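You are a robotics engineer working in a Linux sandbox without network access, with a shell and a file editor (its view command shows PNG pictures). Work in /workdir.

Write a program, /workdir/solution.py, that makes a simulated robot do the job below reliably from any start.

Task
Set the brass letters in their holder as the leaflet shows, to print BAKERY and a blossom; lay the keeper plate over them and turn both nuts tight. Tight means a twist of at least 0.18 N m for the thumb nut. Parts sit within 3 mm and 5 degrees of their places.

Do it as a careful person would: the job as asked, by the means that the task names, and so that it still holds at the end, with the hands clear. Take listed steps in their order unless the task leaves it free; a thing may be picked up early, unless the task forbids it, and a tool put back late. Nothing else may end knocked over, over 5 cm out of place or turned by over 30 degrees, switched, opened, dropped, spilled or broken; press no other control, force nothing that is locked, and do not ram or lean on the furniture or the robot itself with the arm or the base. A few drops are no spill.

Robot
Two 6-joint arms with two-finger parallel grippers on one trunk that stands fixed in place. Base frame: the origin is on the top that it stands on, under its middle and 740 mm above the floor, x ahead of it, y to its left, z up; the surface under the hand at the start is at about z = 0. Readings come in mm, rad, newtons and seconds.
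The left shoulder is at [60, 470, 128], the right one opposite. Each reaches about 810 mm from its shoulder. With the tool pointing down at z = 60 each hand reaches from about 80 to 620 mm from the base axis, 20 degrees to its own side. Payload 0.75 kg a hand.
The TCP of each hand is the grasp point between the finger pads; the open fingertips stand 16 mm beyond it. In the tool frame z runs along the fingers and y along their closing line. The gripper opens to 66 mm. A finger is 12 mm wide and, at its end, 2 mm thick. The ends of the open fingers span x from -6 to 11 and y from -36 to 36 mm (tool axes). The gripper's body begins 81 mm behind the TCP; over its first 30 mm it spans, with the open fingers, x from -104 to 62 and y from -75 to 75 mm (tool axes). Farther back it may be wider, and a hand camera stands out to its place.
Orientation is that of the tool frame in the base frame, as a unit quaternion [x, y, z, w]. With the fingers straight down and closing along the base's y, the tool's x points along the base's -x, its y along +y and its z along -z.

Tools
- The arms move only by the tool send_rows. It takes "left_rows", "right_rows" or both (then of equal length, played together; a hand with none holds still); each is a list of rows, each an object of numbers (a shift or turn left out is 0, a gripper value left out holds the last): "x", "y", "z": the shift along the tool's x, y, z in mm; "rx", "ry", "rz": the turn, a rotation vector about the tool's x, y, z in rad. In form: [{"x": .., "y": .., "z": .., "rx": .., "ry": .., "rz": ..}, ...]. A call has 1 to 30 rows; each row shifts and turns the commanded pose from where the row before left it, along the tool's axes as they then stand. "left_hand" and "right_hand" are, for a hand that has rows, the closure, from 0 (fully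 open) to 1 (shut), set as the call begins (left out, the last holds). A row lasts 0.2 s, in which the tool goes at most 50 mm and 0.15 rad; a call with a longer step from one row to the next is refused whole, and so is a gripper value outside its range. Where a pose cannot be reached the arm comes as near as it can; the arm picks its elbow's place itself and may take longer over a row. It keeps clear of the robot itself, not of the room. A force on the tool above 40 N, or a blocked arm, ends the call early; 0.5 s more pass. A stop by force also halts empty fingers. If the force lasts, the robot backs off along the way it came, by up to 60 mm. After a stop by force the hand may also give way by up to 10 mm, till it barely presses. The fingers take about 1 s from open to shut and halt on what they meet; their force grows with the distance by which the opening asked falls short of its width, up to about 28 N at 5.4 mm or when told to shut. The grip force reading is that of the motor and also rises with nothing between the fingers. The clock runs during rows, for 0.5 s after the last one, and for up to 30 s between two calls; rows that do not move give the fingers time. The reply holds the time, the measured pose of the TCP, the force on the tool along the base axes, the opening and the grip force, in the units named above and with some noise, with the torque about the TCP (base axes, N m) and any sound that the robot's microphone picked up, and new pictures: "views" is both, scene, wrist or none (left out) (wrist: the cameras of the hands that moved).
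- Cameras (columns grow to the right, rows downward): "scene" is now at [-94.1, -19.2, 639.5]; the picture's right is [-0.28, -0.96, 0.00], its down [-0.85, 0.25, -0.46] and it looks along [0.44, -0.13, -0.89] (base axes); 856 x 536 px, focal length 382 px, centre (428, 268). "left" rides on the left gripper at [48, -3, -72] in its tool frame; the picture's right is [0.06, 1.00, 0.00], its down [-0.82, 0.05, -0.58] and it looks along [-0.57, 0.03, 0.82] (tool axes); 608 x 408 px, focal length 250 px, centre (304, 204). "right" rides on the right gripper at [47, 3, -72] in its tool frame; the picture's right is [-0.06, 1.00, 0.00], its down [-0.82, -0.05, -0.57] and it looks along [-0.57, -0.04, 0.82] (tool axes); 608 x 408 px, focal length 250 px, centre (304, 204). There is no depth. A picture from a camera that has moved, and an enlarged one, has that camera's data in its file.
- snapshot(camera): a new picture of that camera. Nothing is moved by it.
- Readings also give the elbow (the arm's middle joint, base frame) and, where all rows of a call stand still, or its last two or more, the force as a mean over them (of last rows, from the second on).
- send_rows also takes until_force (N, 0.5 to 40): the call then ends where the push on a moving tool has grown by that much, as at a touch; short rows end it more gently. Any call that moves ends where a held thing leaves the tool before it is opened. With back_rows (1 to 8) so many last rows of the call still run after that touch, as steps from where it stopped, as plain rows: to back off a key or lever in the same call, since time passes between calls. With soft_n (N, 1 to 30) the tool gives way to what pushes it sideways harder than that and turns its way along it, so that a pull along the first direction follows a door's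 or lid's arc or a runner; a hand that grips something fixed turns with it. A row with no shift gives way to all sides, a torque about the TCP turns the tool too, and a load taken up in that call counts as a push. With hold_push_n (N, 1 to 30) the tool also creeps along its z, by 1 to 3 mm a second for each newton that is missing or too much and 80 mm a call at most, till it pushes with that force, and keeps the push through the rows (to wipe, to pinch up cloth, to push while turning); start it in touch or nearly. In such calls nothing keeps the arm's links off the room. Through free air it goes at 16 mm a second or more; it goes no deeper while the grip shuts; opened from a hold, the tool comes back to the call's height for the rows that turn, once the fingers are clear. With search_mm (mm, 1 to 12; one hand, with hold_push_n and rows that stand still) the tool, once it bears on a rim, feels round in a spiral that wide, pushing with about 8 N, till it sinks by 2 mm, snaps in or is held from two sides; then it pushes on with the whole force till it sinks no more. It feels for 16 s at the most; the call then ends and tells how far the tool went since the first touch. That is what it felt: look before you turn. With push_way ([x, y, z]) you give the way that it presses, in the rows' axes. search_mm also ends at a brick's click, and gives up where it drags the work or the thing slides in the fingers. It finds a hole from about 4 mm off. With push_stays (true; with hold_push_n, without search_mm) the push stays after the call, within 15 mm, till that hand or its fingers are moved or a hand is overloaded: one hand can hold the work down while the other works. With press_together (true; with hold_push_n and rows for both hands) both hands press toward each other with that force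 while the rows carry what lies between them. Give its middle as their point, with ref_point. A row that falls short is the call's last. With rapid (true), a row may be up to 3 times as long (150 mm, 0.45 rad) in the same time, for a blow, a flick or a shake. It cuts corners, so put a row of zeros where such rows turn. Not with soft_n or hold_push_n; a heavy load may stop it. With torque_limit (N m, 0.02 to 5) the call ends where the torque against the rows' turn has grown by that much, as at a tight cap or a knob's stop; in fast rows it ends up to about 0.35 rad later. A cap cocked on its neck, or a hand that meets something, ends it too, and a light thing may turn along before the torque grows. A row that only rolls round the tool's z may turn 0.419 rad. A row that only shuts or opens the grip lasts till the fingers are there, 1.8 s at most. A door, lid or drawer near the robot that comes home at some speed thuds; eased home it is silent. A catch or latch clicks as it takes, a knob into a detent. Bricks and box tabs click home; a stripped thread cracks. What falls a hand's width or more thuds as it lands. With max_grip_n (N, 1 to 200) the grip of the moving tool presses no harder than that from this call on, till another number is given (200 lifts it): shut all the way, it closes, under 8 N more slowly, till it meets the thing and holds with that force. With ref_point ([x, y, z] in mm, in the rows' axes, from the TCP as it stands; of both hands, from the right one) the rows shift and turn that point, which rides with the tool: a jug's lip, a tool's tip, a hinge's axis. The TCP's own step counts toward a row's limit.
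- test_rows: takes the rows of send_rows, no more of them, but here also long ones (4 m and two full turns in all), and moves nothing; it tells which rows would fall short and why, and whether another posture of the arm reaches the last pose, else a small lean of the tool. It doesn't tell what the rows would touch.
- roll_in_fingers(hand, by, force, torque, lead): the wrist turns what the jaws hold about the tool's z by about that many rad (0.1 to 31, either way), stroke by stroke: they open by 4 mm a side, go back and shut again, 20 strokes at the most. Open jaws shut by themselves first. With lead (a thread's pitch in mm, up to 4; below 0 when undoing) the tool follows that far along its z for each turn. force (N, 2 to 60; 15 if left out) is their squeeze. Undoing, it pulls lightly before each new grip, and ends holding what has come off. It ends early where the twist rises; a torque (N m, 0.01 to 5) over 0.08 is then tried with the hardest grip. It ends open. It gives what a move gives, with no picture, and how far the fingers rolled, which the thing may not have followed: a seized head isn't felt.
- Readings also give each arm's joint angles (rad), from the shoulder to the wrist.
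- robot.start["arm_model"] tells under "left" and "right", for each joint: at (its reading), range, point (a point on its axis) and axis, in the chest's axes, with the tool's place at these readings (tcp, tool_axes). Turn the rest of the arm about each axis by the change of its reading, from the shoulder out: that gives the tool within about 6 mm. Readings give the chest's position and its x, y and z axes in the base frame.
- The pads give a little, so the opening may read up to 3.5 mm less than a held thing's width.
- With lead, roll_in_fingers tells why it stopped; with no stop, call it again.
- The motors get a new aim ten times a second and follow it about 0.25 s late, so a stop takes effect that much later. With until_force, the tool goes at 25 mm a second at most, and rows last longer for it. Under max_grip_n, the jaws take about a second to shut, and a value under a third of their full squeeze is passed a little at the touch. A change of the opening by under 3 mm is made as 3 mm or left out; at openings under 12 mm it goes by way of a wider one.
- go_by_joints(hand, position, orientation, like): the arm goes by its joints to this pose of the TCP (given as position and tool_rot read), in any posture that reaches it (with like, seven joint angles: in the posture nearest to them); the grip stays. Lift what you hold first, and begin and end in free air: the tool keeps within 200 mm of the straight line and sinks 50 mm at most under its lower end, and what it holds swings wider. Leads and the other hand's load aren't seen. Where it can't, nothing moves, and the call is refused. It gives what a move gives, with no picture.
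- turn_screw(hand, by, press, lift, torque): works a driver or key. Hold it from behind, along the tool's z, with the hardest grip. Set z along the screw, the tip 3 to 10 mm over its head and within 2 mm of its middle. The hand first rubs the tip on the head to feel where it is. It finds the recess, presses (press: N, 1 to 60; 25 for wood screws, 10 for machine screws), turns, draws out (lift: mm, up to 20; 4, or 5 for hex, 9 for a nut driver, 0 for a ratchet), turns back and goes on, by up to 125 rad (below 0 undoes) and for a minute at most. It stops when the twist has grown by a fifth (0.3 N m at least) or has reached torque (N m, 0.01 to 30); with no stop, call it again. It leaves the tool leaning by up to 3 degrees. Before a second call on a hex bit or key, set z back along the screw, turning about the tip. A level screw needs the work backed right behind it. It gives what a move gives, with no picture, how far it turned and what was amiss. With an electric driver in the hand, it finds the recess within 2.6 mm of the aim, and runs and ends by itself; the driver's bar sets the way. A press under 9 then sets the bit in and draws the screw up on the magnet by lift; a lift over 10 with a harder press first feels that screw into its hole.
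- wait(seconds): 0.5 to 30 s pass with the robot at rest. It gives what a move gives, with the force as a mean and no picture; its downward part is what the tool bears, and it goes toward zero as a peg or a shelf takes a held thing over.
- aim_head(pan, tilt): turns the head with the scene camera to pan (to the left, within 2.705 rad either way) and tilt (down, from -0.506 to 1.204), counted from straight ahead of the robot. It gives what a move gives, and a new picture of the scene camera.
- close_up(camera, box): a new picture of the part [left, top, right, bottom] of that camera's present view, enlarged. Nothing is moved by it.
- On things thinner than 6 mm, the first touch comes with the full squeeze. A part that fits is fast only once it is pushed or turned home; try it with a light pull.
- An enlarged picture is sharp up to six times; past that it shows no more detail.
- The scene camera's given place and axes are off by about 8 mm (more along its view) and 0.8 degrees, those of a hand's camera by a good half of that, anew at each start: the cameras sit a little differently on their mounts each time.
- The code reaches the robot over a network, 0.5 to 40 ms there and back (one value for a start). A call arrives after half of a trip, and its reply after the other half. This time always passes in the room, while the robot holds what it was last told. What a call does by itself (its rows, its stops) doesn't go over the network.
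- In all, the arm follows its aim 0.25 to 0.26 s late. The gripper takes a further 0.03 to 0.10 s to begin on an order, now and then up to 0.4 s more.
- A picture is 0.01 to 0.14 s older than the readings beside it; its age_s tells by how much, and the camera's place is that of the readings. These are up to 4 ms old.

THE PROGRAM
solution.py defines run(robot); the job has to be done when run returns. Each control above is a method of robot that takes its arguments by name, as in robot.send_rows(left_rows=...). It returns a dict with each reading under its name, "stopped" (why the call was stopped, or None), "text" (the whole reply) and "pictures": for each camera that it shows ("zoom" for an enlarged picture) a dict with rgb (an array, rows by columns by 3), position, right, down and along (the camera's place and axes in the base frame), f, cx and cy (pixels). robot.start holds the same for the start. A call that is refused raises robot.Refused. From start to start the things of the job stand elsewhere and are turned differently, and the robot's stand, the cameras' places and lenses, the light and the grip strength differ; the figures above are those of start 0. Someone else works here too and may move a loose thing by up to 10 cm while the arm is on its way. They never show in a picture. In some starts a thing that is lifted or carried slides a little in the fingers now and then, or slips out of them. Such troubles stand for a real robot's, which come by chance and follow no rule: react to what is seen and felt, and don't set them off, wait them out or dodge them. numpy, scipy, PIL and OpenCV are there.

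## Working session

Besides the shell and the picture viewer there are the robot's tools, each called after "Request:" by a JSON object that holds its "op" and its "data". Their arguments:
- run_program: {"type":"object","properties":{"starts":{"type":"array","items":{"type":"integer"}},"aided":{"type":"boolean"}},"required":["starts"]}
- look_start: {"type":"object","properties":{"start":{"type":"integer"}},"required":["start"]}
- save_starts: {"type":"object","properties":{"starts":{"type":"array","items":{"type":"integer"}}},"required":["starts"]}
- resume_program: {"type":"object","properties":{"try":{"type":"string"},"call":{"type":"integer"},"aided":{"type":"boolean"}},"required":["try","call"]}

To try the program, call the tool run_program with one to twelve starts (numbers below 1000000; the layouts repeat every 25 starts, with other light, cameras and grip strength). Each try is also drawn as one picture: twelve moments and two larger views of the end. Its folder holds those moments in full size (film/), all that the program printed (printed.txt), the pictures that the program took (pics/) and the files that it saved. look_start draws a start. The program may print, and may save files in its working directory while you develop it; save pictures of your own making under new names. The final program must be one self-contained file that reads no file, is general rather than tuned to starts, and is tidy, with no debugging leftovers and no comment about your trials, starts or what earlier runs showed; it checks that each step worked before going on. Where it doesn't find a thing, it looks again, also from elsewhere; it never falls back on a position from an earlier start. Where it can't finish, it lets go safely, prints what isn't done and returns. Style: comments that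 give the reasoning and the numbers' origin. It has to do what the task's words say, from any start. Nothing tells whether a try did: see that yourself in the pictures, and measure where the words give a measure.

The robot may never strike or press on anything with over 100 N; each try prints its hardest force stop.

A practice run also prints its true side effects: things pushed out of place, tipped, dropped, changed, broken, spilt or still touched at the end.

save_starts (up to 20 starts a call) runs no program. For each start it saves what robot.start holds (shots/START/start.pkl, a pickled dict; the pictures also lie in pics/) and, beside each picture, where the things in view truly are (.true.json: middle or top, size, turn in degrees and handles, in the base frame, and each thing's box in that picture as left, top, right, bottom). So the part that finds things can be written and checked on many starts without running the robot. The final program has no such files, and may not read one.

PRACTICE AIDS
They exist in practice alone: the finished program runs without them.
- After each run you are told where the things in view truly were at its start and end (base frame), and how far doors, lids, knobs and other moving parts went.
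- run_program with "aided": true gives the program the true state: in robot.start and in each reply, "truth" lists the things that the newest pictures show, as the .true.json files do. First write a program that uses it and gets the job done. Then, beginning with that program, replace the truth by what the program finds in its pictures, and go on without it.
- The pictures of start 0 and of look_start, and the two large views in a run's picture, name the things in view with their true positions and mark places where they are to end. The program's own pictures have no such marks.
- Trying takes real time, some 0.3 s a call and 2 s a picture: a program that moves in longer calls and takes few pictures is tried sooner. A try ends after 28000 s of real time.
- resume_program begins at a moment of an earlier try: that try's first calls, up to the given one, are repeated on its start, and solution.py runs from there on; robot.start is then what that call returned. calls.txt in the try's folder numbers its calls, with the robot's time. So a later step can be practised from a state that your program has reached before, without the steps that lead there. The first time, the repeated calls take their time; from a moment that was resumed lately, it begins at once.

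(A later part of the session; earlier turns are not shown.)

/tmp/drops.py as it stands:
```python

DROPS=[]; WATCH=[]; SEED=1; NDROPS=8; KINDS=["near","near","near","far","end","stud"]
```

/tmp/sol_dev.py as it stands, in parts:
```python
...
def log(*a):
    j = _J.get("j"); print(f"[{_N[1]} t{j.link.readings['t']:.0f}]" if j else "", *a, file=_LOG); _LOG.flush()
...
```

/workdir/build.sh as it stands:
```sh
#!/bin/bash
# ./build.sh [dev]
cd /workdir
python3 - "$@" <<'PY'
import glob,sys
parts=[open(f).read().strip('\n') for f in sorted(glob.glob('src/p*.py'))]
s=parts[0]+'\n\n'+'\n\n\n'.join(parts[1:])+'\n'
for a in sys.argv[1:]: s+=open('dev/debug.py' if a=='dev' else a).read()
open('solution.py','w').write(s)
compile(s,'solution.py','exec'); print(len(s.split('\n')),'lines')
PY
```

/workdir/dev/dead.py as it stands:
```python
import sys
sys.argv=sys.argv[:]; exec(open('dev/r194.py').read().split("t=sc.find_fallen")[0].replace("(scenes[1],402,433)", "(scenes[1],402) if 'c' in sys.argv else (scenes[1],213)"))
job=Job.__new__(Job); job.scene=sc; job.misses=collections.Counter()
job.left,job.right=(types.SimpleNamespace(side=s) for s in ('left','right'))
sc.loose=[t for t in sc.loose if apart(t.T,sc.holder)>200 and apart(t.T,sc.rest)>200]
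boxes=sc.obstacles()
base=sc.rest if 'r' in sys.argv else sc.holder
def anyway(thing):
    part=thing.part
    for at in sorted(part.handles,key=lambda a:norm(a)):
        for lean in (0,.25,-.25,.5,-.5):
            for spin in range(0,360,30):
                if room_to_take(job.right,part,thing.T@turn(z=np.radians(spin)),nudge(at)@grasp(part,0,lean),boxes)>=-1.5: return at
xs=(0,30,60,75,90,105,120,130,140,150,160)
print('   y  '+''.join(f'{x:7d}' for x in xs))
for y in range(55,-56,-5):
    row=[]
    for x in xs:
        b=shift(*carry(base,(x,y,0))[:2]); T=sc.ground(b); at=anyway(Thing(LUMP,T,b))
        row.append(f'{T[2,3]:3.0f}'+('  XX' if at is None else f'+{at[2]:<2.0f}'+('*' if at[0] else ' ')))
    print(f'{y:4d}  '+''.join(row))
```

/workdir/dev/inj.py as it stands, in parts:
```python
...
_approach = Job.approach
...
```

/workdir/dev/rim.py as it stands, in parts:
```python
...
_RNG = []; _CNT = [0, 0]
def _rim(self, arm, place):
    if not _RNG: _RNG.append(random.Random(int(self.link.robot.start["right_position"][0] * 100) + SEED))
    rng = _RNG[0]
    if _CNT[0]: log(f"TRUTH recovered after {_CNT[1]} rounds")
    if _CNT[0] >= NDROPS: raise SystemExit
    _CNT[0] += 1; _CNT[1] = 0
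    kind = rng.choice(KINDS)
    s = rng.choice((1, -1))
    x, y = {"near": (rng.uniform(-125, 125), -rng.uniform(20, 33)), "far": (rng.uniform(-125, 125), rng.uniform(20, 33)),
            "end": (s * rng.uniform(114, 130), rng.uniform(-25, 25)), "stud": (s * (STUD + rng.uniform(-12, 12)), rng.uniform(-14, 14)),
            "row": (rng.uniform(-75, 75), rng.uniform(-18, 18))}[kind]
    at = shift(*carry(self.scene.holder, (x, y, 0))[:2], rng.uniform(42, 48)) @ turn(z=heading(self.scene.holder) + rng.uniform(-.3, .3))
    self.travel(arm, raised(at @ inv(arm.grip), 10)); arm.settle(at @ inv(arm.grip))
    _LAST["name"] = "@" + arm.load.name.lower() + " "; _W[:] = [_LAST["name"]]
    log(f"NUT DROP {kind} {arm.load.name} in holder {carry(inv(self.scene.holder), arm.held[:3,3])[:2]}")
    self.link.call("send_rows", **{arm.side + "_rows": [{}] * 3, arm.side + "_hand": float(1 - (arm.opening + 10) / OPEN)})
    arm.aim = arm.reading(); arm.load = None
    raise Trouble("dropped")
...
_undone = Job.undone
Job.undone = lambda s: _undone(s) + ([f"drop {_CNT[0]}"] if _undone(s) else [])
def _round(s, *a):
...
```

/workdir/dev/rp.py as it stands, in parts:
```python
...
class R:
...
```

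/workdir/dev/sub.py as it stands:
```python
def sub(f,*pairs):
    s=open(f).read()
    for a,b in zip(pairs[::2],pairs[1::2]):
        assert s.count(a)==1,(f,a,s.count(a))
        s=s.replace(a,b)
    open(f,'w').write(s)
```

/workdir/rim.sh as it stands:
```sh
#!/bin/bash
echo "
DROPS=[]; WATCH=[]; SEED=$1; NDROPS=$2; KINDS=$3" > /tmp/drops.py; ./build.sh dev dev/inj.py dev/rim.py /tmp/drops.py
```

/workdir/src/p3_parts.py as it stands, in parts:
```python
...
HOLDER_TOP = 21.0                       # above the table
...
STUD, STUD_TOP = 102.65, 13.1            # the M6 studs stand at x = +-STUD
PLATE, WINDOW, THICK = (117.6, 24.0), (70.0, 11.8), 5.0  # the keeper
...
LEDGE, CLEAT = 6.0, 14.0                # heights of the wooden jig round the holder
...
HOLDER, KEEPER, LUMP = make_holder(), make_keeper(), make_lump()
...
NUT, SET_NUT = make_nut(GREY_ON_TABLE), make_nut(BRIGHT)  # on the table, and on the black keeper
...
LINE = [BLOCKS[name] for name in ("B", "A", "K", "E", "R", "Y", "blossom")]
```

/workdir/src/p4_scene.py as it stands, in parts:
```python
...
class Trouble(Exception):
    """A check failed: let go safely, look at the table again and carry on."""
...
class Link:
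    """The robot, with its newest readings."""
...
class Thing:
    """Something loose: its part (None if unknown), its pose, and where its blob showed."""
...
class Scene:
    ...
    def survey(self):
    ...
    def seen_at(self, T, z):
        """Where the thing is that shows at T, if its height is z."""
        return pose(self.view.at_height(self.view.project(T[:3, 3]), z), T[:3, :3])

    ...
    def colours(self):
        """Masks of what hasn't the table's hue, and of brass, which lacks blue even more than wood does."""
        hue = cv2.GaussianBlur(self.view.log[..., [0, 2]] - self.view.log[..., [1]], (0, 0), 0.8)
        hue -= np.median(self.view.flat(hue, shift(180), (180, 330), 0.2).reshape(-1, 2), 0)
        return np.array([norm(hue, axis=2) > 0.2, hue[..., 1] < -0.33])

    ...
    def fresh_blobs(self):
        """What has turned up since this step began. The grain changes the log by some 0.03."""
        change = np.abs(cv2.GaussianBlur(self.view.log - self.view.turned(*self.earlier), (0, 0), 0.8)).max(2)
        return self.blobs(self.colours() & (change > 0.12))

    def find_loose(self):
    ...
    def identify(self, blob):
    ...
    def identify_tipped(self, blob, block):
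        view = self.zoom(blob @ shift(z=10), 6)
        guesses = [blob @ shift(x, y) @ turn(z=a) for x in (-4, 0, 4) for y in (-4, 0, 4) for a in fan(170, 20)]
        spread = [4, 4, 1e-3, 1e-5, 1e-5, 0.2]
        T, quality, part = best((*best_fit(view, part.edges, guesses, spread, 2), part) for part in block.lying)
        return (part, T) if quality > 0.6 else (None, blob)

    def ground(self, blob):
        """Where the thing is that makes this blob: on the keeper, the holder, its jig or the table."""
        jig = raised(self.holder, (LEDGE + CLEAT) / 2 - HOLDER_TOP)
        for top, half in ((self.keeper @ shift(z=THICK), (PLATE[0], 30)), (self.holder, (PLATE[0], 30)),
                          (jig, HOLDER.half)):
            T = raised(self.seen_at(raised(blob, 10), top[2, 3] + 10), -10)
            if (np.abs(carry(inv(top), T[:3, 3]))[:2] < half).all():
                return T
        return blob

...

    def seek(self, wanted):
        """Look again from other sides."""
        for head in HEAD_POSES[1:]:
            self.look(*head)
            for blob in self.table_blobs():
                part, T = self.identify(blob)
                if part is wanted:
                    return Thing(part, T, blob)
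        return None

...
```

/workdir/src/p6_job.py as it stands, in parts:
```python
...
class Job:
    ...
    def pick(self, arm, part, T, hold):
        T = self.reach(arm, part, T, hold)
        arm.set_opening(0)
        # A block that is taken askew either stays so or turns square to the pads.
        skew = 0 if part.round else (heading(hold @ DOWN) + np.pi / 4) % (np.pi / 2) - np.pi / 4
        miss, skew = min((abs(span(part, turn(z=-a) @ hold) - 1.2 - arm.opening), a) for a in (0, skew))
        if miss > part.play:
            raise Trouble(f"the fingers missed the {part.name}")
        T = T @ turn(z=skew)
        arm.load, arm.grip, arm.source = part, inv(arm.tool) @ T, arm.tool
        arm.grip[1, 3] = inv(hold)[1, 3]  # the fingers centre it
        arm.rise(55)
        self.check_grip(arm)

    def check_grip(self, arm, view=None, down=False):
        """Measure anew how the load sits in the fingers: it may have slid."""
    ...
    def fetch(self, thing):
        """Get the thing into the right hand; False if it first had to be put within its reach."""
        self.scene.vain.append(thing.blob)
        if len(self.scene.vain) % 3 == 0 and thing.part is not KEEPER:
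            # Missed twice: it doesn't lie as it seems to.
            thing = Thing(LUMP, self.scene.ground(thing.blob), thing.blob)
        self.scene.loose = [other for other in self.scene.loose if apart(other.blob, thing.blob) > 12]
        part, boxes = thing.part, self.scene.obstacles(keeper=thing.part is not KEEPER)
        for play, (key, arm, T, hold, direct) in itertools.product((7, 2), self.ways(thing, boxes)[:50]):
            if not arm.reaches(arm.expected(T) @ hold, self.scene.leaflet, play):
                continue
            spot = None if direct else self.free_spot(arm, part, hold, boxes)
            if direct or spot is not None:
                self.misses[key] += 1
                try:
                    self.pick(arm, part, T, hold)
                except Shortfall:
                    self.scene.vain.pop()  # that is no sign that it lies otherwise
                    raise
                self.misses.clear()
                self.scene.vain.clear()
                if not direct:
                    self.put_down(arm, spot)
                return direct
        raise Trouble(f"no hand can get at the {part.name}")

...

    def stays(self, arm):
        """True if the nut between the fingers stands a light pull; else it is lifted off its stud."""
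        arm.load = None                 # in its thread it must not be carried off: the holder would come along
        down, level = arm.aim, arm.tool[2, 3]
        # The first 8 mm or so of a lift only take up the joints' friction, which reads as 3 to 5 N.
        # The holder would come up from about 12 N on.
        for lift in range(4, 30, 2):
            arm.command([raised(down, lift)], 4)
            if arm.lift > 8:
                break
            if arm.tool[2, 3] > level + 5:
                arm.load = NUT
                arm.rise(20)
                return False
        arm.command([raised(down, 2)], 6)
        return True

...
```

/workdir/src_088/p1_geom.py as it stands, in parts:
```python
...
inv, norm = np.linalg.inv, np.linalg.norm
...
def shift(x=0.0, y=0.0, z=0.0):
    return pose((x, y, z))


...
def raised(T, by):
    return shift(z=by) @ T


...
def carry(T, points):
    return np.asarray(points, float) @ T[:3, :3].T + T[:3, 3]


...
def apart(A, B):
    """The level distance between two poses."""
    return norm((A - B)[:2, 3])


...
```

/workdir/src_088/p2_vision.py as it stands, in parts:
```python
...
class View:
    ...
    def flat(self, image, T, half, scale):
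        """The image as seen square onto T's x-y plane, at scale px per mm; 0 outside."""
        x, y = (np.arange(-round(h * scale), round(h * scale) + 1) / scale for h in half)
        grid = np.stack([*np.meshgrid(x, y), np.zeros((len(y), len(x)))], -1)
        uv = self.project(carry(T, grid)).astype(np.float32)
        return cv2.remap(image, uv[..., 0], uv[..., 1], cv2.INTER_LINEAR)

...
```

View /workdir/pics/a.png

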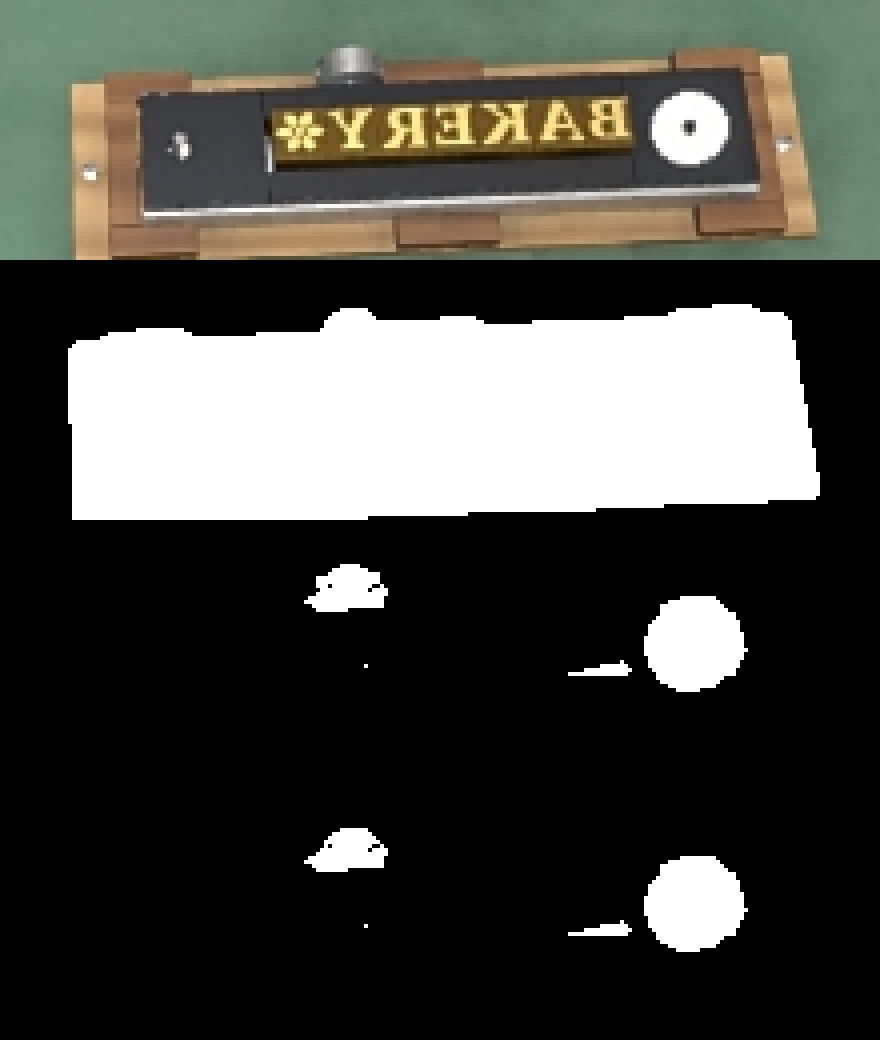

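```bash
cd /workdir && python - <<'E'
import sys; sys.path.insert(0,'dev')
from sub import sub
s=open('src/p4_scene.py').read()
a=s.index('    def ground(self'); b=s.index('    def seek(self')
s=s[:a]+'''    def grounds(self, blob):
        """Where the thing may be that makes this blob: on the keeper, the holder, its jig or the table."""
        tops = self.keeper @ shift(z=THICK), self.holder, raised(self.holder, (LEDGE + CLEAT) / 2 - HOLDER_TOP)
        places = [blob]
        for top, half in sorted(zip(tops, [(PLATE[0], 30)] * 2 + [HOLDER.half]), key=lambda one: one[0][2, 3]):
            T = raised(self.seen_at(raised(blob, 10), top[2, 3] + 10), -10)
            if (np.abs(carry(inv(top), T[:3, 3]))[:2] < half).all():
                places = [T] + [lower for lower in places if lower[2, 3] < T[2, 3] - 7]
        return places

    def find_fallen(self, wanted):
        """It may lie tipped over or on something. If no outline fits, it is the likeliest unknown thing."""
        def besides(blobs, others):
            return [blob for blob in blobs if all(apart(blob, other) > 12 for other in others)]

        def tries(blob):
            return len(self.vain) - len(besides(self.vain, [blob]))

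        def doubt(thing):
            # A keeper that was only jolted makes new blobs too, and its corner looks like a block's.
            share = self.view.flat(brass, raised(thing.blob, 10), (10, 10), 0.5).mean()
            return ((share if wanted is NUT else -share) + 0.5 * (thing.part is LUMP) + 0.3 * tries(thing.blob)
                    + apart(thing.blob, self.holder) / 2000)

        blobs = besides(self.fresh_blobs(), [thing.blob for thing in self.loose if thing.part is not None])
        blobs += besides([thing.blob for thing in self.loose if thing.part is None], blobs)
        brass, found = self.colours()[1].astype(np.float32), []
        for blob in besides(blobs, self.clutter):
            places = self.grounds(blob)
            part, T = self.identify(places[0])
            if part is None and wanted.lying:
                part, T = self.identify_tipped(T, wanted)
            if part is wanted or part in wanted.lying:
                found.append(Thing(part, T, blob))
            # Nothing is carried beyond the shoulders.
            elif part is None and abs(T[1, 3]) < 500 and besides([T], self.nuts.values()):
                # The picture doesn't tell how high it lies, so each vain try is followed by a lower one.
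                found.append(Thing(LUMP, places[tries(blob) % len(places)], blob))
        return min(found, key=doubt, default=None)

'''+s[b:]
open('src/p4_scene.py','w').write(s)
sub('src/p4_scene.py',
'''        return self.blobs(self.colours() & (change > 0.12))
''','''        masks = self.colours() & (change > 0.12)
        return [self.middle(blob, masks.any(0).astype(np.float32)) for blob in self.blobs(masks)]

    def middle(self, blob, mask):
        """A large blob has its peak somewhere near its rim: go from there to its centre."""
        for _ in range(3):
            moments = cv2.moments(self.view.flat(mask, raised(blob, 10), (18, 18), 1) + 1e-6)
            blob = blob @ shift(*np.array([moments["m10"], moments["m01"]]) / moments["m00"] - 18)
        return blob
''')
sub('src/p6_job.py',
'''        if len(self.scene.vain) % 3 == 0 and thing.part is not KEEPER:
            # Missed twice: it doesn't lie as it seems to.
            thing = Thing(LUMP, self.scene.ground(thing.blob), thing.blob)
        self.scene.loose = [other for other in self.scene.loose if apart(other.blob, thing.blob) > 12]
''','''        if len(self.scene.vain) % 3 == 0 and thing.part not in (KEEPER, LUMP):
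            # Missed twice: it doesn't lie as it seems to.
            thing = Thing(LUMP, self.scene.grounds(thing.blob)[0], thing.blob)
        # What lies half hidden may have made a second blob.
        self.scene.loose = [other for other in self.scene.loose
                            if apart(other.blob, thing.blob) > (22 if other.part is None else 12)]
''',
'''        arm.grip[1, 3] = inv(hold)[1, 3]  # the fingers centre it
''','''        arm.grip[1, 3] = inv(hold)[1, 3]  # the fingers centre it
        at_stud = min(apart(T, self.scene.holder @ shift(x)) for x in (STUD, -STUD)) < 12
        if at_stud and self.scene.covered and self.stays(arm, part):
            raise Trouble(f"the {part.name} hangs on its stud")
''',
"    def stays(self, arm):", "    def stays(self, arm, part=NUT):",
"                arm.load = NUT\n", "                arm.load = part\n")
E
sed -i 's/sc.ground(b)/sc.grounds(b)[0]/' dev/dead.py; ./build.sh; cat > /tmp/t.py <<'E'
exec(open('dev/rp.py').read())
r=R('090_start194'); sc=Scene(Link(r))
for n in (419,453,572):
    r.n=n; sc.survey()
    for b in sc.fresh_blobs(): print(n,'  fresh', b[:3,3], [T[:3,3] for T in sc.grounds(b)])
r=R('089_start194'); sc=Scene(Link(r))
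for n in (15,402,433):
    r.n=n; sc.survey()
    for b in sc.fresh_blobs(): print(n,'  fresh', b[:3,3], [T[:3,3] for T in sc.grounds(b)])
E
python /tmp/t.py; ./rim.sh 1 8 '["near","near","near","far","end","stud"]'
```

```text
1651 lines
453   fresh [ 169.3 -212.6    0. ] [array([ 157.7, -204. ,   26. ]), array([ 164.8, -209.3,   10. ]), array([ 169.3, -212.6,    0. ])]
572   fresh [ 366.7 -605.6    0. ] [array([ 366.7, -605.6,    0. ])]
572   fresh [  33.1 -604.3    0. ] [array([  33.1, -604.3,    0. ])]
572   fresh [ 313.7 -601.4    0. ] [array([ 313.7, -601.4,    0. ])]
572   fresh [ -67.3 -586.7    0. ] [array([ -67.3, -586.7,    0. ])]
572   fresh [ 169.2 -212.5    0. ] [array([ 157.7, -203.8,   26. ]), array([ 164.8, -209.2,   10. ]), array([ 169.2, -212.5,    0. ])]
572   fresh [197.  -77.3   0. ] [array([184.3, -74.2,  26. ]), array([192.1, -76.1,  10. ]), array([197. , -77.3,   0. ])]
433   fresh [ 133.1 -215.8    0. ] [array([ 129.2, -212.4,   10. ]), array([ 133.1, -215.8,    0. ])]
1831 lines
```

Request:
{"op": "resume_program", "data": {"try": "089_start194", "call": 363, "aided": true}}

```text
start 194: the program ran to its end; ended at 1360 s after 461 calls; force stops 0; side effects: type nut1 is still touched; picture: runs/091_start194/film.png
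truly, at the start (base frame, mm): letter b block middle [253.0, -48.0, 12.0], turned -100.0 degrees; letter a block middle [204.0, -274.0, 12.0], turned 168.0 degrees; letter k block middle [189.0, 154.0, 12.0], turned 7.0 degrees; letter e block middle [53.0, -123.0, 12.0], turned -92.0 degrees; letter r block middle [1.0, -123.0, 12.0], turned -20.0 degrees; letter y block middle [23.0, 145.0, 12.0], turned -156.0 degrees; blossom block middle [422.0, -348.0, 12.0], turned 50.0 degrees; keeper plate middle [276.0, -214.0, 17.0], turned -93.0 degrees; thumb nut middle [185.0, 233.0, 5.0], turned 121.0 degrees; thumb nut middle [218.0, -396.0, 5.0], turned -154.0 degrees; keeper rest middle [276.0, -214.0, 7.0], turned -93.0 degrees; leaflet middle [509.0, -45.0, 133.0], turned -91.0 degrees; gold foil reel middle [560.0, -440.0, 50.0], turned 90.0 degrees; type holder middle [160.0, -110.0, 20.0], turned -90.0 degrees; letter p block middle [70.0, 80.0, 12.0], turned -86.0 degrees; letter f block middle [80.0, -380.0, 12.0], turned -85.0 degrees
truly, at the end (base frame, mm): letter b block middle [159.0, -171.0, 26.0], turned -90.0 degrees; letter a block middle [159.0, -152.0, 26.0], turned -90.0 degrees; letter k block middle [159.0, -131.0, 26.0], turned -90.0 degrees; letter e block middle [159.0, -112.0, 26.0], turned -90.0 degrees; letter r block middle [159.0, -93.0, 26.0], turned -90.0 degrees; letter y block middle [159.0, -73.0, 26.0], turned -90.0 degrees; blossom block middle [159.0, -54.0, 26.0], turned -89.0 degrees; keeper plate middle [160.0, -111.0, 24.0], turned -90.0 degrees; thumb nut middle [185.0, 233.0, 5.0], turned 121.0 degrees; thumb nut middle [238.0, -68.0, 44.0], turned -115.0 degrees; type holder middle [160.0, -111.0, 20.0], turned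 -90.0 degrees; keeper rest middle [275.0, -214.0, 7.0], turned -93.0 degrees; letter p block middle [70.0, 80.0, 12.0], turned -86.0 degrees; leaflet middle [509.0, -45.0, 133.0], turned -91.0 degrees; cake slice blank right side middle [218.0, 642.0, 1.0], turned to -0.0 degrees (shut 90.0, open 0.0); cake slice blank right ear middle [109.0, 610.0, 1.0], turned to -0.0 degrees (shut 107.0, open 0.0)
truly, parts that move: cake slice blank right side turns from 90 (shut) to 0 (open) degrees: -0 at the start, -0 to -0 on the way, -0 at the end; cake slice blank right ear turns from 107 (shut) to 0 (open) degrees: -0 at the start, -0 to -0 on the way, -0 at the end
Trying again: dropped.
Trying again: dropped.
Trying again: dropped.
Trying again: dropped.
Trying again: the fingers missed the fallen part.
Trying again: dropped.
Trying again: dropped.
Trying again: dropped.
Trying again: dropped.
```

```bash
cd /workdir && cat > rl.sh <<'E'
#!/bin/bash
for d in runs/$1*; do echo $d; grep -E "TRUTH|NUT DROP|PICK|TROUBLE|opening 0" $d/log.txt | grep -v "TROUBLE dropped" | sed -E 's/ +/ /g; s/ tilt\[[^]]*\]//; s/\.0([],;])/\1/g; s/ t[0-9]+\]/]/; s/opening 0.0 -> /w/; s/ r\[ ?-?0\. -?0\. -?0\. ?\]//' | cut -c1-120; done
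E
chmod +x rl.sh; ./rl.sh 091
```

```text
runs/091_start194
[24] PICK right nut [ 218.1 -397.2 0. ] h-90.8 hold [-1.5 0. 19.5]
[32] w24.8 f33.0
[36] NUT DROP stud nut in holder [101.5 -2. ]
[42] TRUTH [185, 233, 5] y121.0 t0; [155, -201, 36] y-168.0 t21
[49] PICK right fallen part [ 156.6 -201.5 26. ] h-90.0 hold [-1.5 0. 20. ]
[56] w23.7 f32.9
[76] TRUTH [185, 233, 5] y121.0 t0; [243, -50, 5] y-83.0 t0
[80] PICK right nut [243.2 -50.1 0. ] h-90.0 hold [-1.5 0. 19.5]
[88] w24.8 f33.2
[90] TRUTH recovered after 2 rounds
[92] NUT DROP end nut in holder [-121.9 -19.2]
[98] TRUTH [185, 233, 5] y121.0 t0; [132, 61, 5] y105.0 t180
[102] PICK right nut [132.1 61.5 0. ] h-89.9 hold [-1.5 0. 19.5]
[111] w24.1 f32.5
[113] TRUTH recovered after 1 rounds
[115] NUT DROP far nut in holder [-47.9 22.2]
[121] TRUTH [185, 233, 5] y121.0 t0; [229, -56, 5] y61.0 t0
[125] PICK right nut [229.5 -56.5 0. ] h-45.0 hold [-1.5 0. 19.5]
[133] w24.4 f32.8
[135] TRUTH recovered after 1 rounds
[137] NUT DROP far nut in holder [-24.8 29.4]
[143] TRUTH [185, 233, 5] y121.0 t0; [192, -75, 19] y90.0 t90
[156] PICK right fallen part [184.6 -74.1 26. ] h-0.0 hold [ 2.5 0. 24. ]
[163] w0.0 f16.9
[163] TROUBLE the fingers missed the fallen part
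[169] TRUTH [185, 233, 5] y121.0 t0; [192, -75, 19] y90.0 t90
[180] PICK right fallen part [192.4 -76. 10. ] h-0.0 hold [ 2.5 0. 28. ]
[187] w22.9 f32.6
[198] TRUTH [185, 233, 5] y121.0 t0; [241, -62, 13] y91.0 t90
[210] PICK right nut [241.1 -61.9 -0. ] h-178.6 hold [ 7.8 0. 22.4] r[-0. 43. 0.]
[220] w24.4 f32.9
[231] TRUTH [185, 233, 5] y121.0 t0; [224, -81, 5] y167.0 t180
[235] PICK right nut [224.5 -81. 0. ] h-15.6 hold [-1.5 0. 19.5]
[244] w24.8 f32.6
[246] TRUTH recovered after 4 rounds
[248] NUT DROP near nut in holder [-94.4 -28.3]
[254] TRUTH [185, 233, 5] y121.0 t0; [104, -16, 13] y95.0 t90
[268] PICK right fallen part [113.2 -14.6 0. ] h180.0 hold [ 2.5 0. 20. ]
[274] w24.1 f32.9
[286] TRUTH [185, 233, 5] y121.0 t0; [252, -63, 13] y-88.0 t90
[298] PICK right nut [252.1 -63.2 -0. ] h-177.9 hold [ 7.8 0. 22.4] r[-0. 43. 0.]
[308] w24.4 f32.0
[319] TRUTH [185, 233, 5] y121.0 t0; [223, -80, 5] y-13.0 t0
[323] PICK right nut [223.1 -80.1 0. ] h-15.8 hold [-1.5 0. 19.5]
[333] w24.8 f32.9
[335] TRUTH recovered after 3 rounds
[337] NUT DROP near nut in holder [-120.9 -23.8]
[344] TRUTH [185, 233, 5] y121.0 t0; [131, 70, 5] y75.0 t180
[348] PICK right nut [131.1 70.2 0. ] h-89.8 hold [-1.5 0. 19.5]
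[357] w24.1 f32.8
[359] TRUTH recovered after 1 rounds
[361] NUT DROP near nut in holder [-101.4 -23.9]
[367] TRUTH [185, 233, 5] y121.0 t0; [113, 3, 13] y79.0 t134
[379] PICK right fallen part [117. 2.9 0. ] h180.0 hold [ 2.5 0. 20. ]
[386] w24.1 f33.0
[399] TRUTH [185, 233, 5] y121.0 t0; [245, -66, 5] y-103.0 t180
[403] PICK right nut [245.5 -66.3 0. ] h-89.7 hold [-1.5 0. 19.5]
[411] w24.1 f33.2
[413] TRUTH recovered after 2 rounds
[415] NUT DROP near nut in holder [-56.2 -25.3]
[421] TRUTH [185, 233, 5] y121.0 t0; [87, -38, 5] y-86.0 t0
[427] PICK right nut [ 86.9 -37.5 0. ] h-149.9 hold [-8.1 0. 18.9] r[ -0. -14.3 -0. ]
[435] w24.8 f33.1
[447] TRUTH [185, 233, 5] y121.0 t0; [240, -63, 5] y-115.0 t0
[451] PICK right nut [240.8 -63. 0. ] h-90.1 hold [-1.5 0. 19.5]
[459] w24.8 f32.9
[461] TRUTH recovered after 2 rounds
```

```bash
cd /workdir
python - <<'E'
import sys; sys.path.insert(0,'dev')
from sub import sub
sub('dev/rim.py', "    rng = _RNG[0]\n", """    rng = _RNG[0]
    if len(_RNG) == 1: _RNG.append(rng.choice(LINE[:6]) if WHAT == "block" else NUT)
    if arm.load is not _RNG[1]: return _approach(self, arm, place)
""", "Job.undone = lambda s: _undone(s) + ([f\"drop {_CNT[0]}\"] if _undone(s) else [])", "Job.undone = lambda s: _undone(s) + ([f\"drop {_CNT[0]}\"] if _undone(s) and _CNT[0] else [])")
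sub('rim.sh','KINDS=$3"','KINDS=$3; WHAT=\'$4\'"')
E
./rim.sh 2 6 '["near","near","near","far","far","end","stud"]' block
```

```text
1833 lines
```

Request:
{"op": "run_program", "data": {"starts": [185,188,189,190,192,196], "aided": true}}

```text
start 185: the program ran to its end; ended at 1971 s after 1182 calls; force stops 0; side effects: none; picture: runs/092_start185/film.png
truly, at the start (base frame, mm): letter b block middle [202.0, 290.0, 12.0], turned 10.0 degrees; letter a block middle [36.0, -158.0, 12.0], turned 11.0 degrees; letter k block middle [83.0, 206.0, 12.0], turned -45.0 degrees; letter e block middle [99.0, 160.0, 12.0], turned -87.0 degrees; letter r block middle [193.0, -299.0, 12.0], turned 141.0 degrees; letter y block middle [265.0, 132.0, 12.0], turned -110.0 degrees; blossom block middle [258.0, -272.0, 12.0], turned -15.0 degrees; keeper plate middle [293.0, -114.0, 17.0], turned -89.0 degrees; thumb nut middle [79.0, -49.0, 5.0], turned 31.0 degrees; thumb nut middle [18.0, -301.0, 5.0], turned -155.0 degrees; leaflet middle [473.0, -109.0, 133.0], turned -96.0 degrees; gold foil reel middle [560.0, -440.0, 50.0], turned 90.0 degrees; keeper rest middle [293.0, -114.0, 7.0], turned -89.0 degrees; silver foil reel middle [540.0, -520.0, 30.0], turned 90.0 degrees; type holder middle [160.0, -110.0, 20.0], turned -90.0 degrees; letter f block middle [80.0, -380.0, 12.0], turned -85.0 degrees
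truly, at the end (base frame, mm): letter b block middle [159.0, -171.0, 26.0], turned -90.0 degrees; letter a block middle [77.0, -46.0, 22.0], turned 4.0 degrees; letter k block middle [83.0, 206.0, 12.0], turned -45.0 degrees; letter e block middle [99.0, 160.0, 12.0], turned -87.0 degrees; letter r block middle [197.0, -303.0, 12.0], turned 143.0 degrees; letter y block middle [265.0, 132.0, 12.0], turned -110.0 degrees; blossom block middle [258.0, -272.0, 12.0], turned -15.0 degrees; keeper plate middle [297.0, -116.0, 17.0], turned -87.0 degrees; thumb nut middle [18.0, -301.0, 5.0], turned -155.0 degrees; cake slice blank right side middle [218.0, 642.0, 1.0], turned to -0.0 degrees (shut 90.0, open 0.0); letter f block middle [80.0, -380.0, 12.0], turned -85.0 degrees; cake slice blank right ear middle [109.0, 610.0, 1.0], turned to -0.0 degrees (shut 107.0, open 0.0); cake slice blank middle [208.0, 700.0, 1.0], turned -90.0 degrees; silver foil reel middle [540.0, -520.0, 30.0], turned 90.0 degrees; gold foil reel middle [560.0, -440.0, 50.0], turned 90.0 degrees; leaflet middle [509.0, 700.0, 133.0], turned -90.0 degrees
truly, parts that move: cake slice blank right side turns from 90 (shut) to 0 (open) degrees: -0 at the start, -0 to -0 on the way, -0 at the end; cake slice blank right ear turns from 107 (shut) to 0 (open) degrees: -0 at the start, -0 to -0 on the way, -0 at the end; cake slice blank heel wall turns from 90 (shut) to 0 (open) degrees: -0 at the start, -0 to -0 on the way, -0 at the end
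Trying again: dropped.
Trying again: dropped.
Trying again: dropped.
Trying again: dropped.
Trying again: dropped.
Trying again: dropped.
Trying again: the fingers missed the fallen part.
Trying again: the fingers missed the fallen part.
Trying again: the fingers missed the fallen part.
Trying again: the fingers missed the fallen part.
Trying again: the fingers missed the fallen part.
Trying again: the fingers missed the fallen part.
Trying again: the fingers missed the fallen part.
Trying again: the fingers missed the fallen part.
Trying again: the fingers missed the fallen part.
Trying again: the fingers missed the fallen part.
Trying again: the fingers missed the fallen part.
Not done: set the A, set the K, set the E, set the R, set the Y, set the blossom, lay the keeper on, tighten the right nut, tighten the left nut, drop 6

start 188: the program ran to its end; ended at 2265 s after 1090 calls; force stops 0; side effects: type e is still touched; picture: runs/092_start188/film.png
truly, at the start (base frame, mm): letter b block middle [150.0, 193.0, 12.0], turned -45.0 degrees; letter a block middle [241.0, -248.0, 12.0], turned -23.0 degrees; letter k block middle [163.0, 69.0, 12.0], turned 51.0 degrees; letter e block middle [128.0, 249.0, 12.0], turned 104.0 degrees; letter r block middle [7.0, -187.0, 12.0], turned -4.0 degrees; letter y block middle [263.0, 151.0, 12.0], turned -96.0 degrees; blossom block middle [153.0, -314.0, 12.0], turned -127.0 degrees; keeper plate middle [221.0, -82.0, 17.0], turned -92.0 degrees; thumb nut middle [34.0, 146.0, 5.0], turned 145.0 degrees; thumb nut middle [178.0, -386.0, 5.0], turned 12.0 degrees; leaflet middle [395.0, -142.0, 133.0], turned -87.0 degrees; keeper rest middle [221.0, -82.0, 7.0], turned -92.0 degrees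; type holder middle [110.0, -110.0, 20.0], turned -90.0 degrees; letter p block middle [20.0, 80.0, 12.0], turned -86.0 degrees; gold foil reel middle [510.0, -440.0, 50.0], turned 90.0 degrees; letter f block middle [30.0, -380.0, 12.0], turned -85.0 degrees
truly, at the end (base frame, mm): letter b block middle [109.0, -171.0, 26.0], turned -90.0 degrees; letter a block middle [109.0, -152.0, 26.0], turned -90.0 degrees; letter k block middle [109.0, -131.0, 26.0], turned -89.0 degrees; letter e block middle [186.0, -244.0, 57.0], turned 1.0 degrees; letter r block middle [5.0, -185.0, 12.0], turned -8.0 degrees; letter y block middle [263.0, 151.0, 12.0], turned -96.0 degrees; blossom block middle [153.0, -314.0, 12.0], turned -127.0 degrees; keeper plate middle [222.0, -82.0, 17.0], turned -92.0 degrees; thumb nut middle [34.0, 146.0, 5.0], turned 145.0 degrees; thumb nut middle [178.0, -386.0, 5.0], turned 12.0 degrees; type holder middle [110.0, -111.0, 20.0], turned -90.0 degrees; keeper rest middle [222.0, -82.0, 7.0], turned -92.0 degrees; letter f block middle [30.0, -380.0, 12.0], turned -85.0 degrees; leaflet middle [395.0, -142.0, 133.0], turned -87.0 degrees; cake slice blank right side middle [168.0, 642.0, 1.0], turned to -0.0 degrees (shut 90.0, open 0.0); leaflet middle [459.0, 700.0, 133.0], turned -90.0 degrees
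truly, parts that move: cake slice blank right side turns from 90 (shut) to 0 (open) degrees: -0 at the start, -0 to -0 on the way, -0 at the end; cake slice blank right ear turns from 107 (shut) to 0 (open) degrees: -0 at the start, -0 to -0 on the way, -0 at the end
Trying again: dropped.
Trying again: dropped.
Trying again: dropped.
Trying again: dropped.
Trying again: the E is not where it was.
Trying again: the E is not where it was.
Trying again: the E is not where it was.
Trying again: the E is not where it was.
Trying again: dropped.
Trying again: dropped.

start 189: the program ran to its end; ended at 1840 s after 1001 calls; force stops 0; side effects: type y is still touched; picture: runs/092_start189/film.png
truly, at the start (base frame, mm): letter b block middle [165.0, 238.0, 12.0], turned 40.0 degrees; letter a block middle [300.0, -363.0, 12.0], turned 15.0 degrees; letter k block middle [165.0, 154.0, 12.0], turned -177.0 degrees; letter e block middle [325.0, 92.0, 12.0], turned 87.0 degrees; letter r block middle [259.0, -266.0, 12.0], turned 3.0 degrees; letter y block middle [12.0, 341.0, 12.0], turned -44.0 degrees; blossom block middle [45.0, -287.0, 12.0], turned -172.0 degrees; keeper plate middle [251.0, -23.0, 17.0], turned -95.0 degrees; thumb nut middle [328.0, -81.0, 5.0], turned 19.0 degrees; thumb nut middle [228.0, -338.0, 5.0], turned 45.0 degrees; leaflet middle [474.0, -124.0, 133.0], turned -87.0 degrees; keeper rest middle [251.0, -23.0, 7.0], turned -95.0 degrees; type holder middle [160.0, -60.0, 20.0], turned -90.0 degrees; gold foil reel middle [560.0, -390.0, 50.0], turned 90.0 degrees; letter f block middle [80.0, -330.0, 12.0], turned -85.0 degrees; letter p block middle [70.0, 130.0, 12.0], turned -86.0 degrees
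truly, at the end (base frame, mm): letter b block middle [160.0, -121.0, 26.0], turned -90.0 degrees; letter a block middle [160.0, -102.0, 26.0], turned -90.0 degrees; letter k block middle [160.0, -81.0, 26.0], turned -90.0 degrees; letter e block middle [160.0, -62.0, 26.0], turned -90.0 degrees; letter r block middle [159.0, -43.0, 26.0], turned -90.0 degrees; letter y block middle [249.0, -215.0, 58.0], turned -89.0 degrees; blossom block middle [45.0, -287.0, 12.0], turned -172.0 degrees; keeper plate middle [252.0, -23.0, 17.0], turned -94.0 degrees; thumb nut middle [328.0, -81.0, 5.0], turned 19.0 degrees; thumb nut middle [228.0, -338.0, 5.0], turned 45.0 degrees; type holder middle [160.0, -61.0, 20.0], turned -90.0 degrees; keeper rest middle [252.0, -23.0, 7.0], turned -94.0 degrees; letter f block middle [80.0, -330.0, 12.0], turned -85.0 degrees; leaflet middle [474.0, -124.0, 133.0], turned -87.0 degrees; cake slice blank right side middle [218.0, 692.0, 1.0], turned to -0.0 degrees (shut 90.0, open 0.0); cake slice blank right ear middle [109.0, 660.0, 1.0], turned to -0.0 degrees (shut 107.0, open 0.0)
truly, parts that move: cake slice blank right side turns from 90 (shut) to 0 (open) degrees: -0 at the start, -0 to -0 on the way, -0 at the end; cake slice blank right ear turns from 107 (shut) to 0 (open) degrees: -0 at the start, -0 to -0 on the way, -0 at the end
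Trying again: dropped.
Trying again: dropped.
Trying again: dropped.
Trying again: dropped.
Trying again: dropped.
Trying again: dropped.

start 190: the program ran to its end; ended at 1220 s after 789 calls; force stops 0; side effects: none; picture: runs/092_start190/film.png
truly, at the start (base frame, mm): letter b block middle [221.0, 98.0, 12.0], turned 98.0 degrees; letter a block middle [-62.0, -54.0, 12.0], turned -167.0 degrees; letter k block middle [45.0, 220.0, 12.0], turned -53.0 degrees; letter e block middle [183.0, -14.0, 12.0], turned -163.0 degrees; letter r block middle [209.0, -389.0, 12.0], turned -139.0 degrees; letter y block middle [210.0, 193.0, 12.0], turned 31.0 degrees; blossom block middle [162.0, -246.0, 12.0], turned -56.0 degrees; keeper plate middle [254.0, -46.0, 17.0], turned -89.0 degrees; thumb nut middle [322.0, 153.0, 5.0], turned -37.0 degrees; thumb nut middle [-31.0, -332.0, 5.0], turned -57.0 degrees; leaflet middle [437.0, -118.0, 133.0], turned -96.0 degrees; keeper rest middle [254.0, -46.0, 7.0], turned -89.0 degrees; gold foil reel middle [510.0, -390.0, 50.0], turned 90.0 degrees; type holder middle [110.0, -60.0, 20.0], turned -90.0 degrees; silver foil reel middle [490.0, -470.0, 30.0], turned 90.0 degrees; letter p block middle [20.0, 130.0, 12.0], turned -86.0 degrees
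truly, at the end (base frame, mm): letter b block middle [25.0, -48.0, 13.0], turned 142.0 degrees; letter k block middle [45.0, 220.0, 12.0], turned -53.0 degrees; letter e block middle [183.0, -14.0, 12.0], turned -163.0 degrees; letter r block middle [209.0, -389.0, 12.0], turned -139.0 degrees; letter y block middle [210.0, 193.0, 12.0], turned 31.0 degrees; blossom block middle [162.0, -246.0, 12.0], turned -56.0 degrees; keeper plate middle [254.0, -46.0, 17.0], turned -89.0 degrees; thumb nut middle [322.0, 153.0, 5.0], turned -37.0 degrees; thumb nut middle [-31.0, -332.0, 5.0], turned -57.0 degrees; silver foil reel middle [490.0, -470.0, 30.0], turned 90.0 degrees; gold foil reel middle [510.0, -390.0, 50.0], turned 90.0 degrees; cake slice blank right side middle [168.0, 692.0, 1.0], turned to -0.0 degrees (shut 90.0, open 0.0); letter f block middle [30.0, -330.0, 12.0], turned -85.0 degrees; brown slice lid middle [257.0, -759.0, 16.0], turned -170.0 degrees; leaflet middle [459.0, 750.0, 133.0], turned -90.0 degrees; cake slice blank middle [158.0, 750.0, 1.0], turned -90.0 degrees
truly, parts that move: cake slice blank right side turns from 90 (shut) to 0 (open) degrees: -0 at the start, -0 to -0 on the way, -0 at the end; cake slice blank right ear turns from 107 (shut) to 0 (open) degrees: -0 at the start, -0 to -0 on the way, -0 at the end
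Trying again: dropped.
Trying again: dropped.
Trying again: no hand can get at the fallen part.
Trying again: no hand can get at the fallen part.
Trying again: no hand can get at the fallen part.
Trying again: no hand can get at the fallen part.
Trying again: no hand can get at the fallen part.
Trying again: no hand can get at the fallen part.
Trying again: no hand can get at the fallen part.
Trying again: no hand can get at the fallen part.
Trying again: no hand can get at the fallen part.
Trying again: no hand can get at the fallen part.
Trying again: no hand can get at the fallen part.
Not done: set the B, set the A, set the K, set the E, set the R, set the Y, set the blossom, lay the keeper on, tighten the right nut, tighten the left nut, drop 2

start 192: the program ran to its end; ended at 2805 s after 1367 calls; force stops 1, the hardest at 49 N; side effects: none; picture: runs/092_start192/film.png
truly, at the start (base frame, mm): letter b block middle [143.0, 83.0, 12.0], turned -89.0 degrees; letter a block middle [278.0, -331.0, 12.0], turned 171.0 degrees; letter k block middle [-1.0, 114.0, 12.0], turned -107.0 degrees; letter e block middle [265.0, 93.0, 12.0], turned -64.0 degrees; letter r block middle [-1.0, -189.0, 12.0], turned 89.0 degrees; letter y block middle [49.0, 169.0, 12.0], turned 80.0 degrees; blossom block middle [50.0, -124.0, 12.0], turned -148.0 degrees; keeper plate middle [268.0, -110.0, 17.0], turned -90.0 degrees; thumb nut middle [314.0, 240.0, 5.0], turned 103.0 degrees; thumb nut middle [131.0, -311.0, 5.0], turned -63.0 degrees; leaflet middle [487.0, -128.0, 133.0], turned -94.0 degrees; keeper rest middle [268.0, -110.0, 7.0], turned -90.0 degrees; type holder middle [160.0, -110.0, 20.0], turned -90.0 degrees; letter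 p block middle [70.0, 80.0, 12.0], turned -86.0 degrees; letter f block middle [80.0, -380.0, 12.0], turned -85.0 degrees; gold foil reel middle [560.0, -440.0, 50.0], turned 90.0 degrees
truly, at the end (base frame, mm): letter b block middle [160.0, -171.0, 26.0], turned -90.0 degrees; letter a block middle [45.0, -31.0, 12.0], turned -107.0 degrees; letter k block middle [-1.0, 114.0, 12.0], turned -107.0 degrees; letter e block middle [265.0, 93.0, 12.0], turned -64.0 degrees; letter r block middle [-1.0, -189.0, 12.0], turned 89.0 degrees; letter y block middle [49.0, 169.0, 12.0], turned 80.0 degrees; blossom block middle [39.0, -129.0, 12.0], turned -161.0 degrees; keeper plate middle [275.0, -111.0, 17.0], turned -85.0 degrees; thumb nut middle [314.0, 240.0, 5.0], turned 103.0 degrees; thumb nut middle [131.0, -311.0, 5.0], turned -63.0 degrees; cake slice blank right side middle [217.0, 643.0, 1.0], turned to -0.0 degrees (shut 90.0, open 0.0); letter f block middle [80.0, -380.0, 12.0], turned -85.0 degrees; cake slice blank right ear middle [109.0, 610.0, 1.0], turned to -0.0 degrees (shut 107.0, open 0.0); cake slice blank middle [207.0, 700.0, 1.0], turned -90.0 degrees; silver foil reel middle [540.0, -520.0, 30.0], turned 90.0 degrees; gold foil reel middle [560.0, -440.0, 50.0], turned 90.0 degrees
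truly, parts that move: cake slice blank right side turns from 90 (shut) to 0 (open) degrees: -0 at the start, -0 to -0 on the way, -0 at the end; cake slice blank right ear turns from 107 (shut) to 0 (open) degrees: -0 at the start, -0 to -0 on the way, -0 at the end
Trying again: dropped.
Trying again: the right arm stopped in row 1 (right hand): the force on the tool passed its limit at 49 N (the readings are from after the stop).
Trying again: dropped.
Trying again: dropped.
Trying again: dropped.
Trying again: dropped.
Trying again: dropped.
Trying again: no hand can get at the A.
Trying again: no hand can get at the A.
Trying again: the fingers missed the fallen part.
Trying again: the fingers missed the fallen part.
Trying again: the fingers missed the fallen part.
Trying again: the fingers missed the fallen part.
Trying again: no hand can get at the A.
Trying again: the fingers missed the fallen part.
Trying again: the fingers missed the fallen part.
Trying again: the fingers missed the fallen part.
Trying again: the fingers missed the fallen part.
Not done: set the A, set the K, set the E, set the R, set the Y, set the blossom, lay the keeper on, tighten the right nut, tighten the left nut, drop 6

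start 196: the program ran to its end; ended at 1068 s after 1406 calls; force stops 0; side effects: none; picture: runs/092_start196/film.png
truly, at the start (base frame, mm): letter b block middle [208.0, 184.0, 12.0], turned 46.0 degrees; letter a block middle [144.0, -361.0, 12.0], turned -61.0 degrees; letter k block middle [97.0, 188.0, 12.0], turned 122.0 degrees; letter e block middle [4.0, 138.0, 12.0], turned 153.0 degrees; letter r block middle [270.0, -263.0, 12.0], turned 119.0 degrees; letter y block middle [312.0, 173.0, 12.0], turned 118.0 degrees; blossom block middle [21.0, -212.0, 12.0], turned 134.0 degrees; keeper plate middle [273.0, -61.0, 17.0], turned -78.0 degrees; thumb nut middle [264.0, 102.0, 5.0], turned 60.0 degrees; thumb nut middle [75.0, -200.0, 5.0], turned -48.0 degrees; leaflet middle [510.0, -172.0, 133.0], turned -94.0 degrees; keeper rest middle [273.0, -61.0, 7.0], turned -78.0 degrees; type holder middle [160.0, -110.0, 20.0], turned -90.0 degrees; letter p block middle [70.0, 80.0, 12.0], turned -86.0 degrees; letter f block middle [80.0, -380.0, 12.0], turned -85.0 degrees; gold foil reel middle [560.0, -440.0, 50.0], turned 90.0 degrees
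truly, at the end (base frame, mm): letter b block middle [159.0, -171.0, 26.0], turned -90.0 degrees; letter k block middle [97.0, 188.0, 12.0], turned 122.0 degrees; letter e block middle [4.0, 138.0, 12.0], turned 153.0 degrees; letter r block middle [270.0, -263.0, 12.0], turned 119.0 degrees; letter y block middle [312.0, 173.0, 12.0], turned 118.0 degrees; blossom block middle [21.0, -212.0, 12.0], turned 134.0 degrees; keeper plate middle [273.0, -61.0, 17.0], turned -78.0 degrees; thumb nut middle [264.0, 102.0, 5.0], turned 60.0 degrees; thumb nut middle [75.0, -200.0, 5.0], turned -48.0 degrees; cake slice blank right side middle [217.0, 643.0, 1.0], turned to -0.0 degrees (shut 90.0, open 0.0); letter f block middle [80.0, -380.0, 12.0], turned -85.0 degrees; cake slice blank right ear middle [109.0, 610.0, 1.0], turned to -0.0 degrees (shut 107.0, open 0.0); cake slice blank middle [207.0, 700.0, 1.0], turned -90.0 degrees; silver foil reel middle [540.0, -520.0, 30.0], turned 90.0 degrees; gold foil reel middle [560.0, -440.0, 50.0], turned 90.0 degrees; leaflet middle [508.0, 700.0, 133.0], turned -90.0 degrees
truly, parts that move: cake slice blank right side turns from 90 (shut) to 0 (open) degrees: -0 at the start, -0 to -0 on the way, -0 at the end; cake slice blank right ear turns from 107 (shut) to 0 (open) degrees: -0 at the start, -0 to -0 on the way, -0 at the end; cake slice blank heel wall turns from 90 (shut) to 0 (open) degrees: -0 at the start, -0 to -0 on the way, -0 at the end; cake slice blank left side turns from 90 (shut) to 0 (open) degrees: -0 at the start, -0 to -0 on the way, -0 at the end
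Trying again: dropped.
Trying again: the A is not in sight.
Trying again: no hand can get at the fallen part.
Trying again: the A is not in sight.
Trying again: no hand can get at the fallen part.
Trying again: the A is not in sight.
Trying again: no hand can get at the fallen part.
Trying again: the A is not in sight.
Trying again: no hand can get at the fallen part.
Trying again: no hand can get at the fallen part.
Trying again: no hand can get at the fallen part.
Trying again: no hand can get at the fallen part.
Not done: set the A, set the K, set the E, set the R, set the Y, set the blossom, lay the keeper on, tighten the right nut, tighten the left nut, drop 1
```

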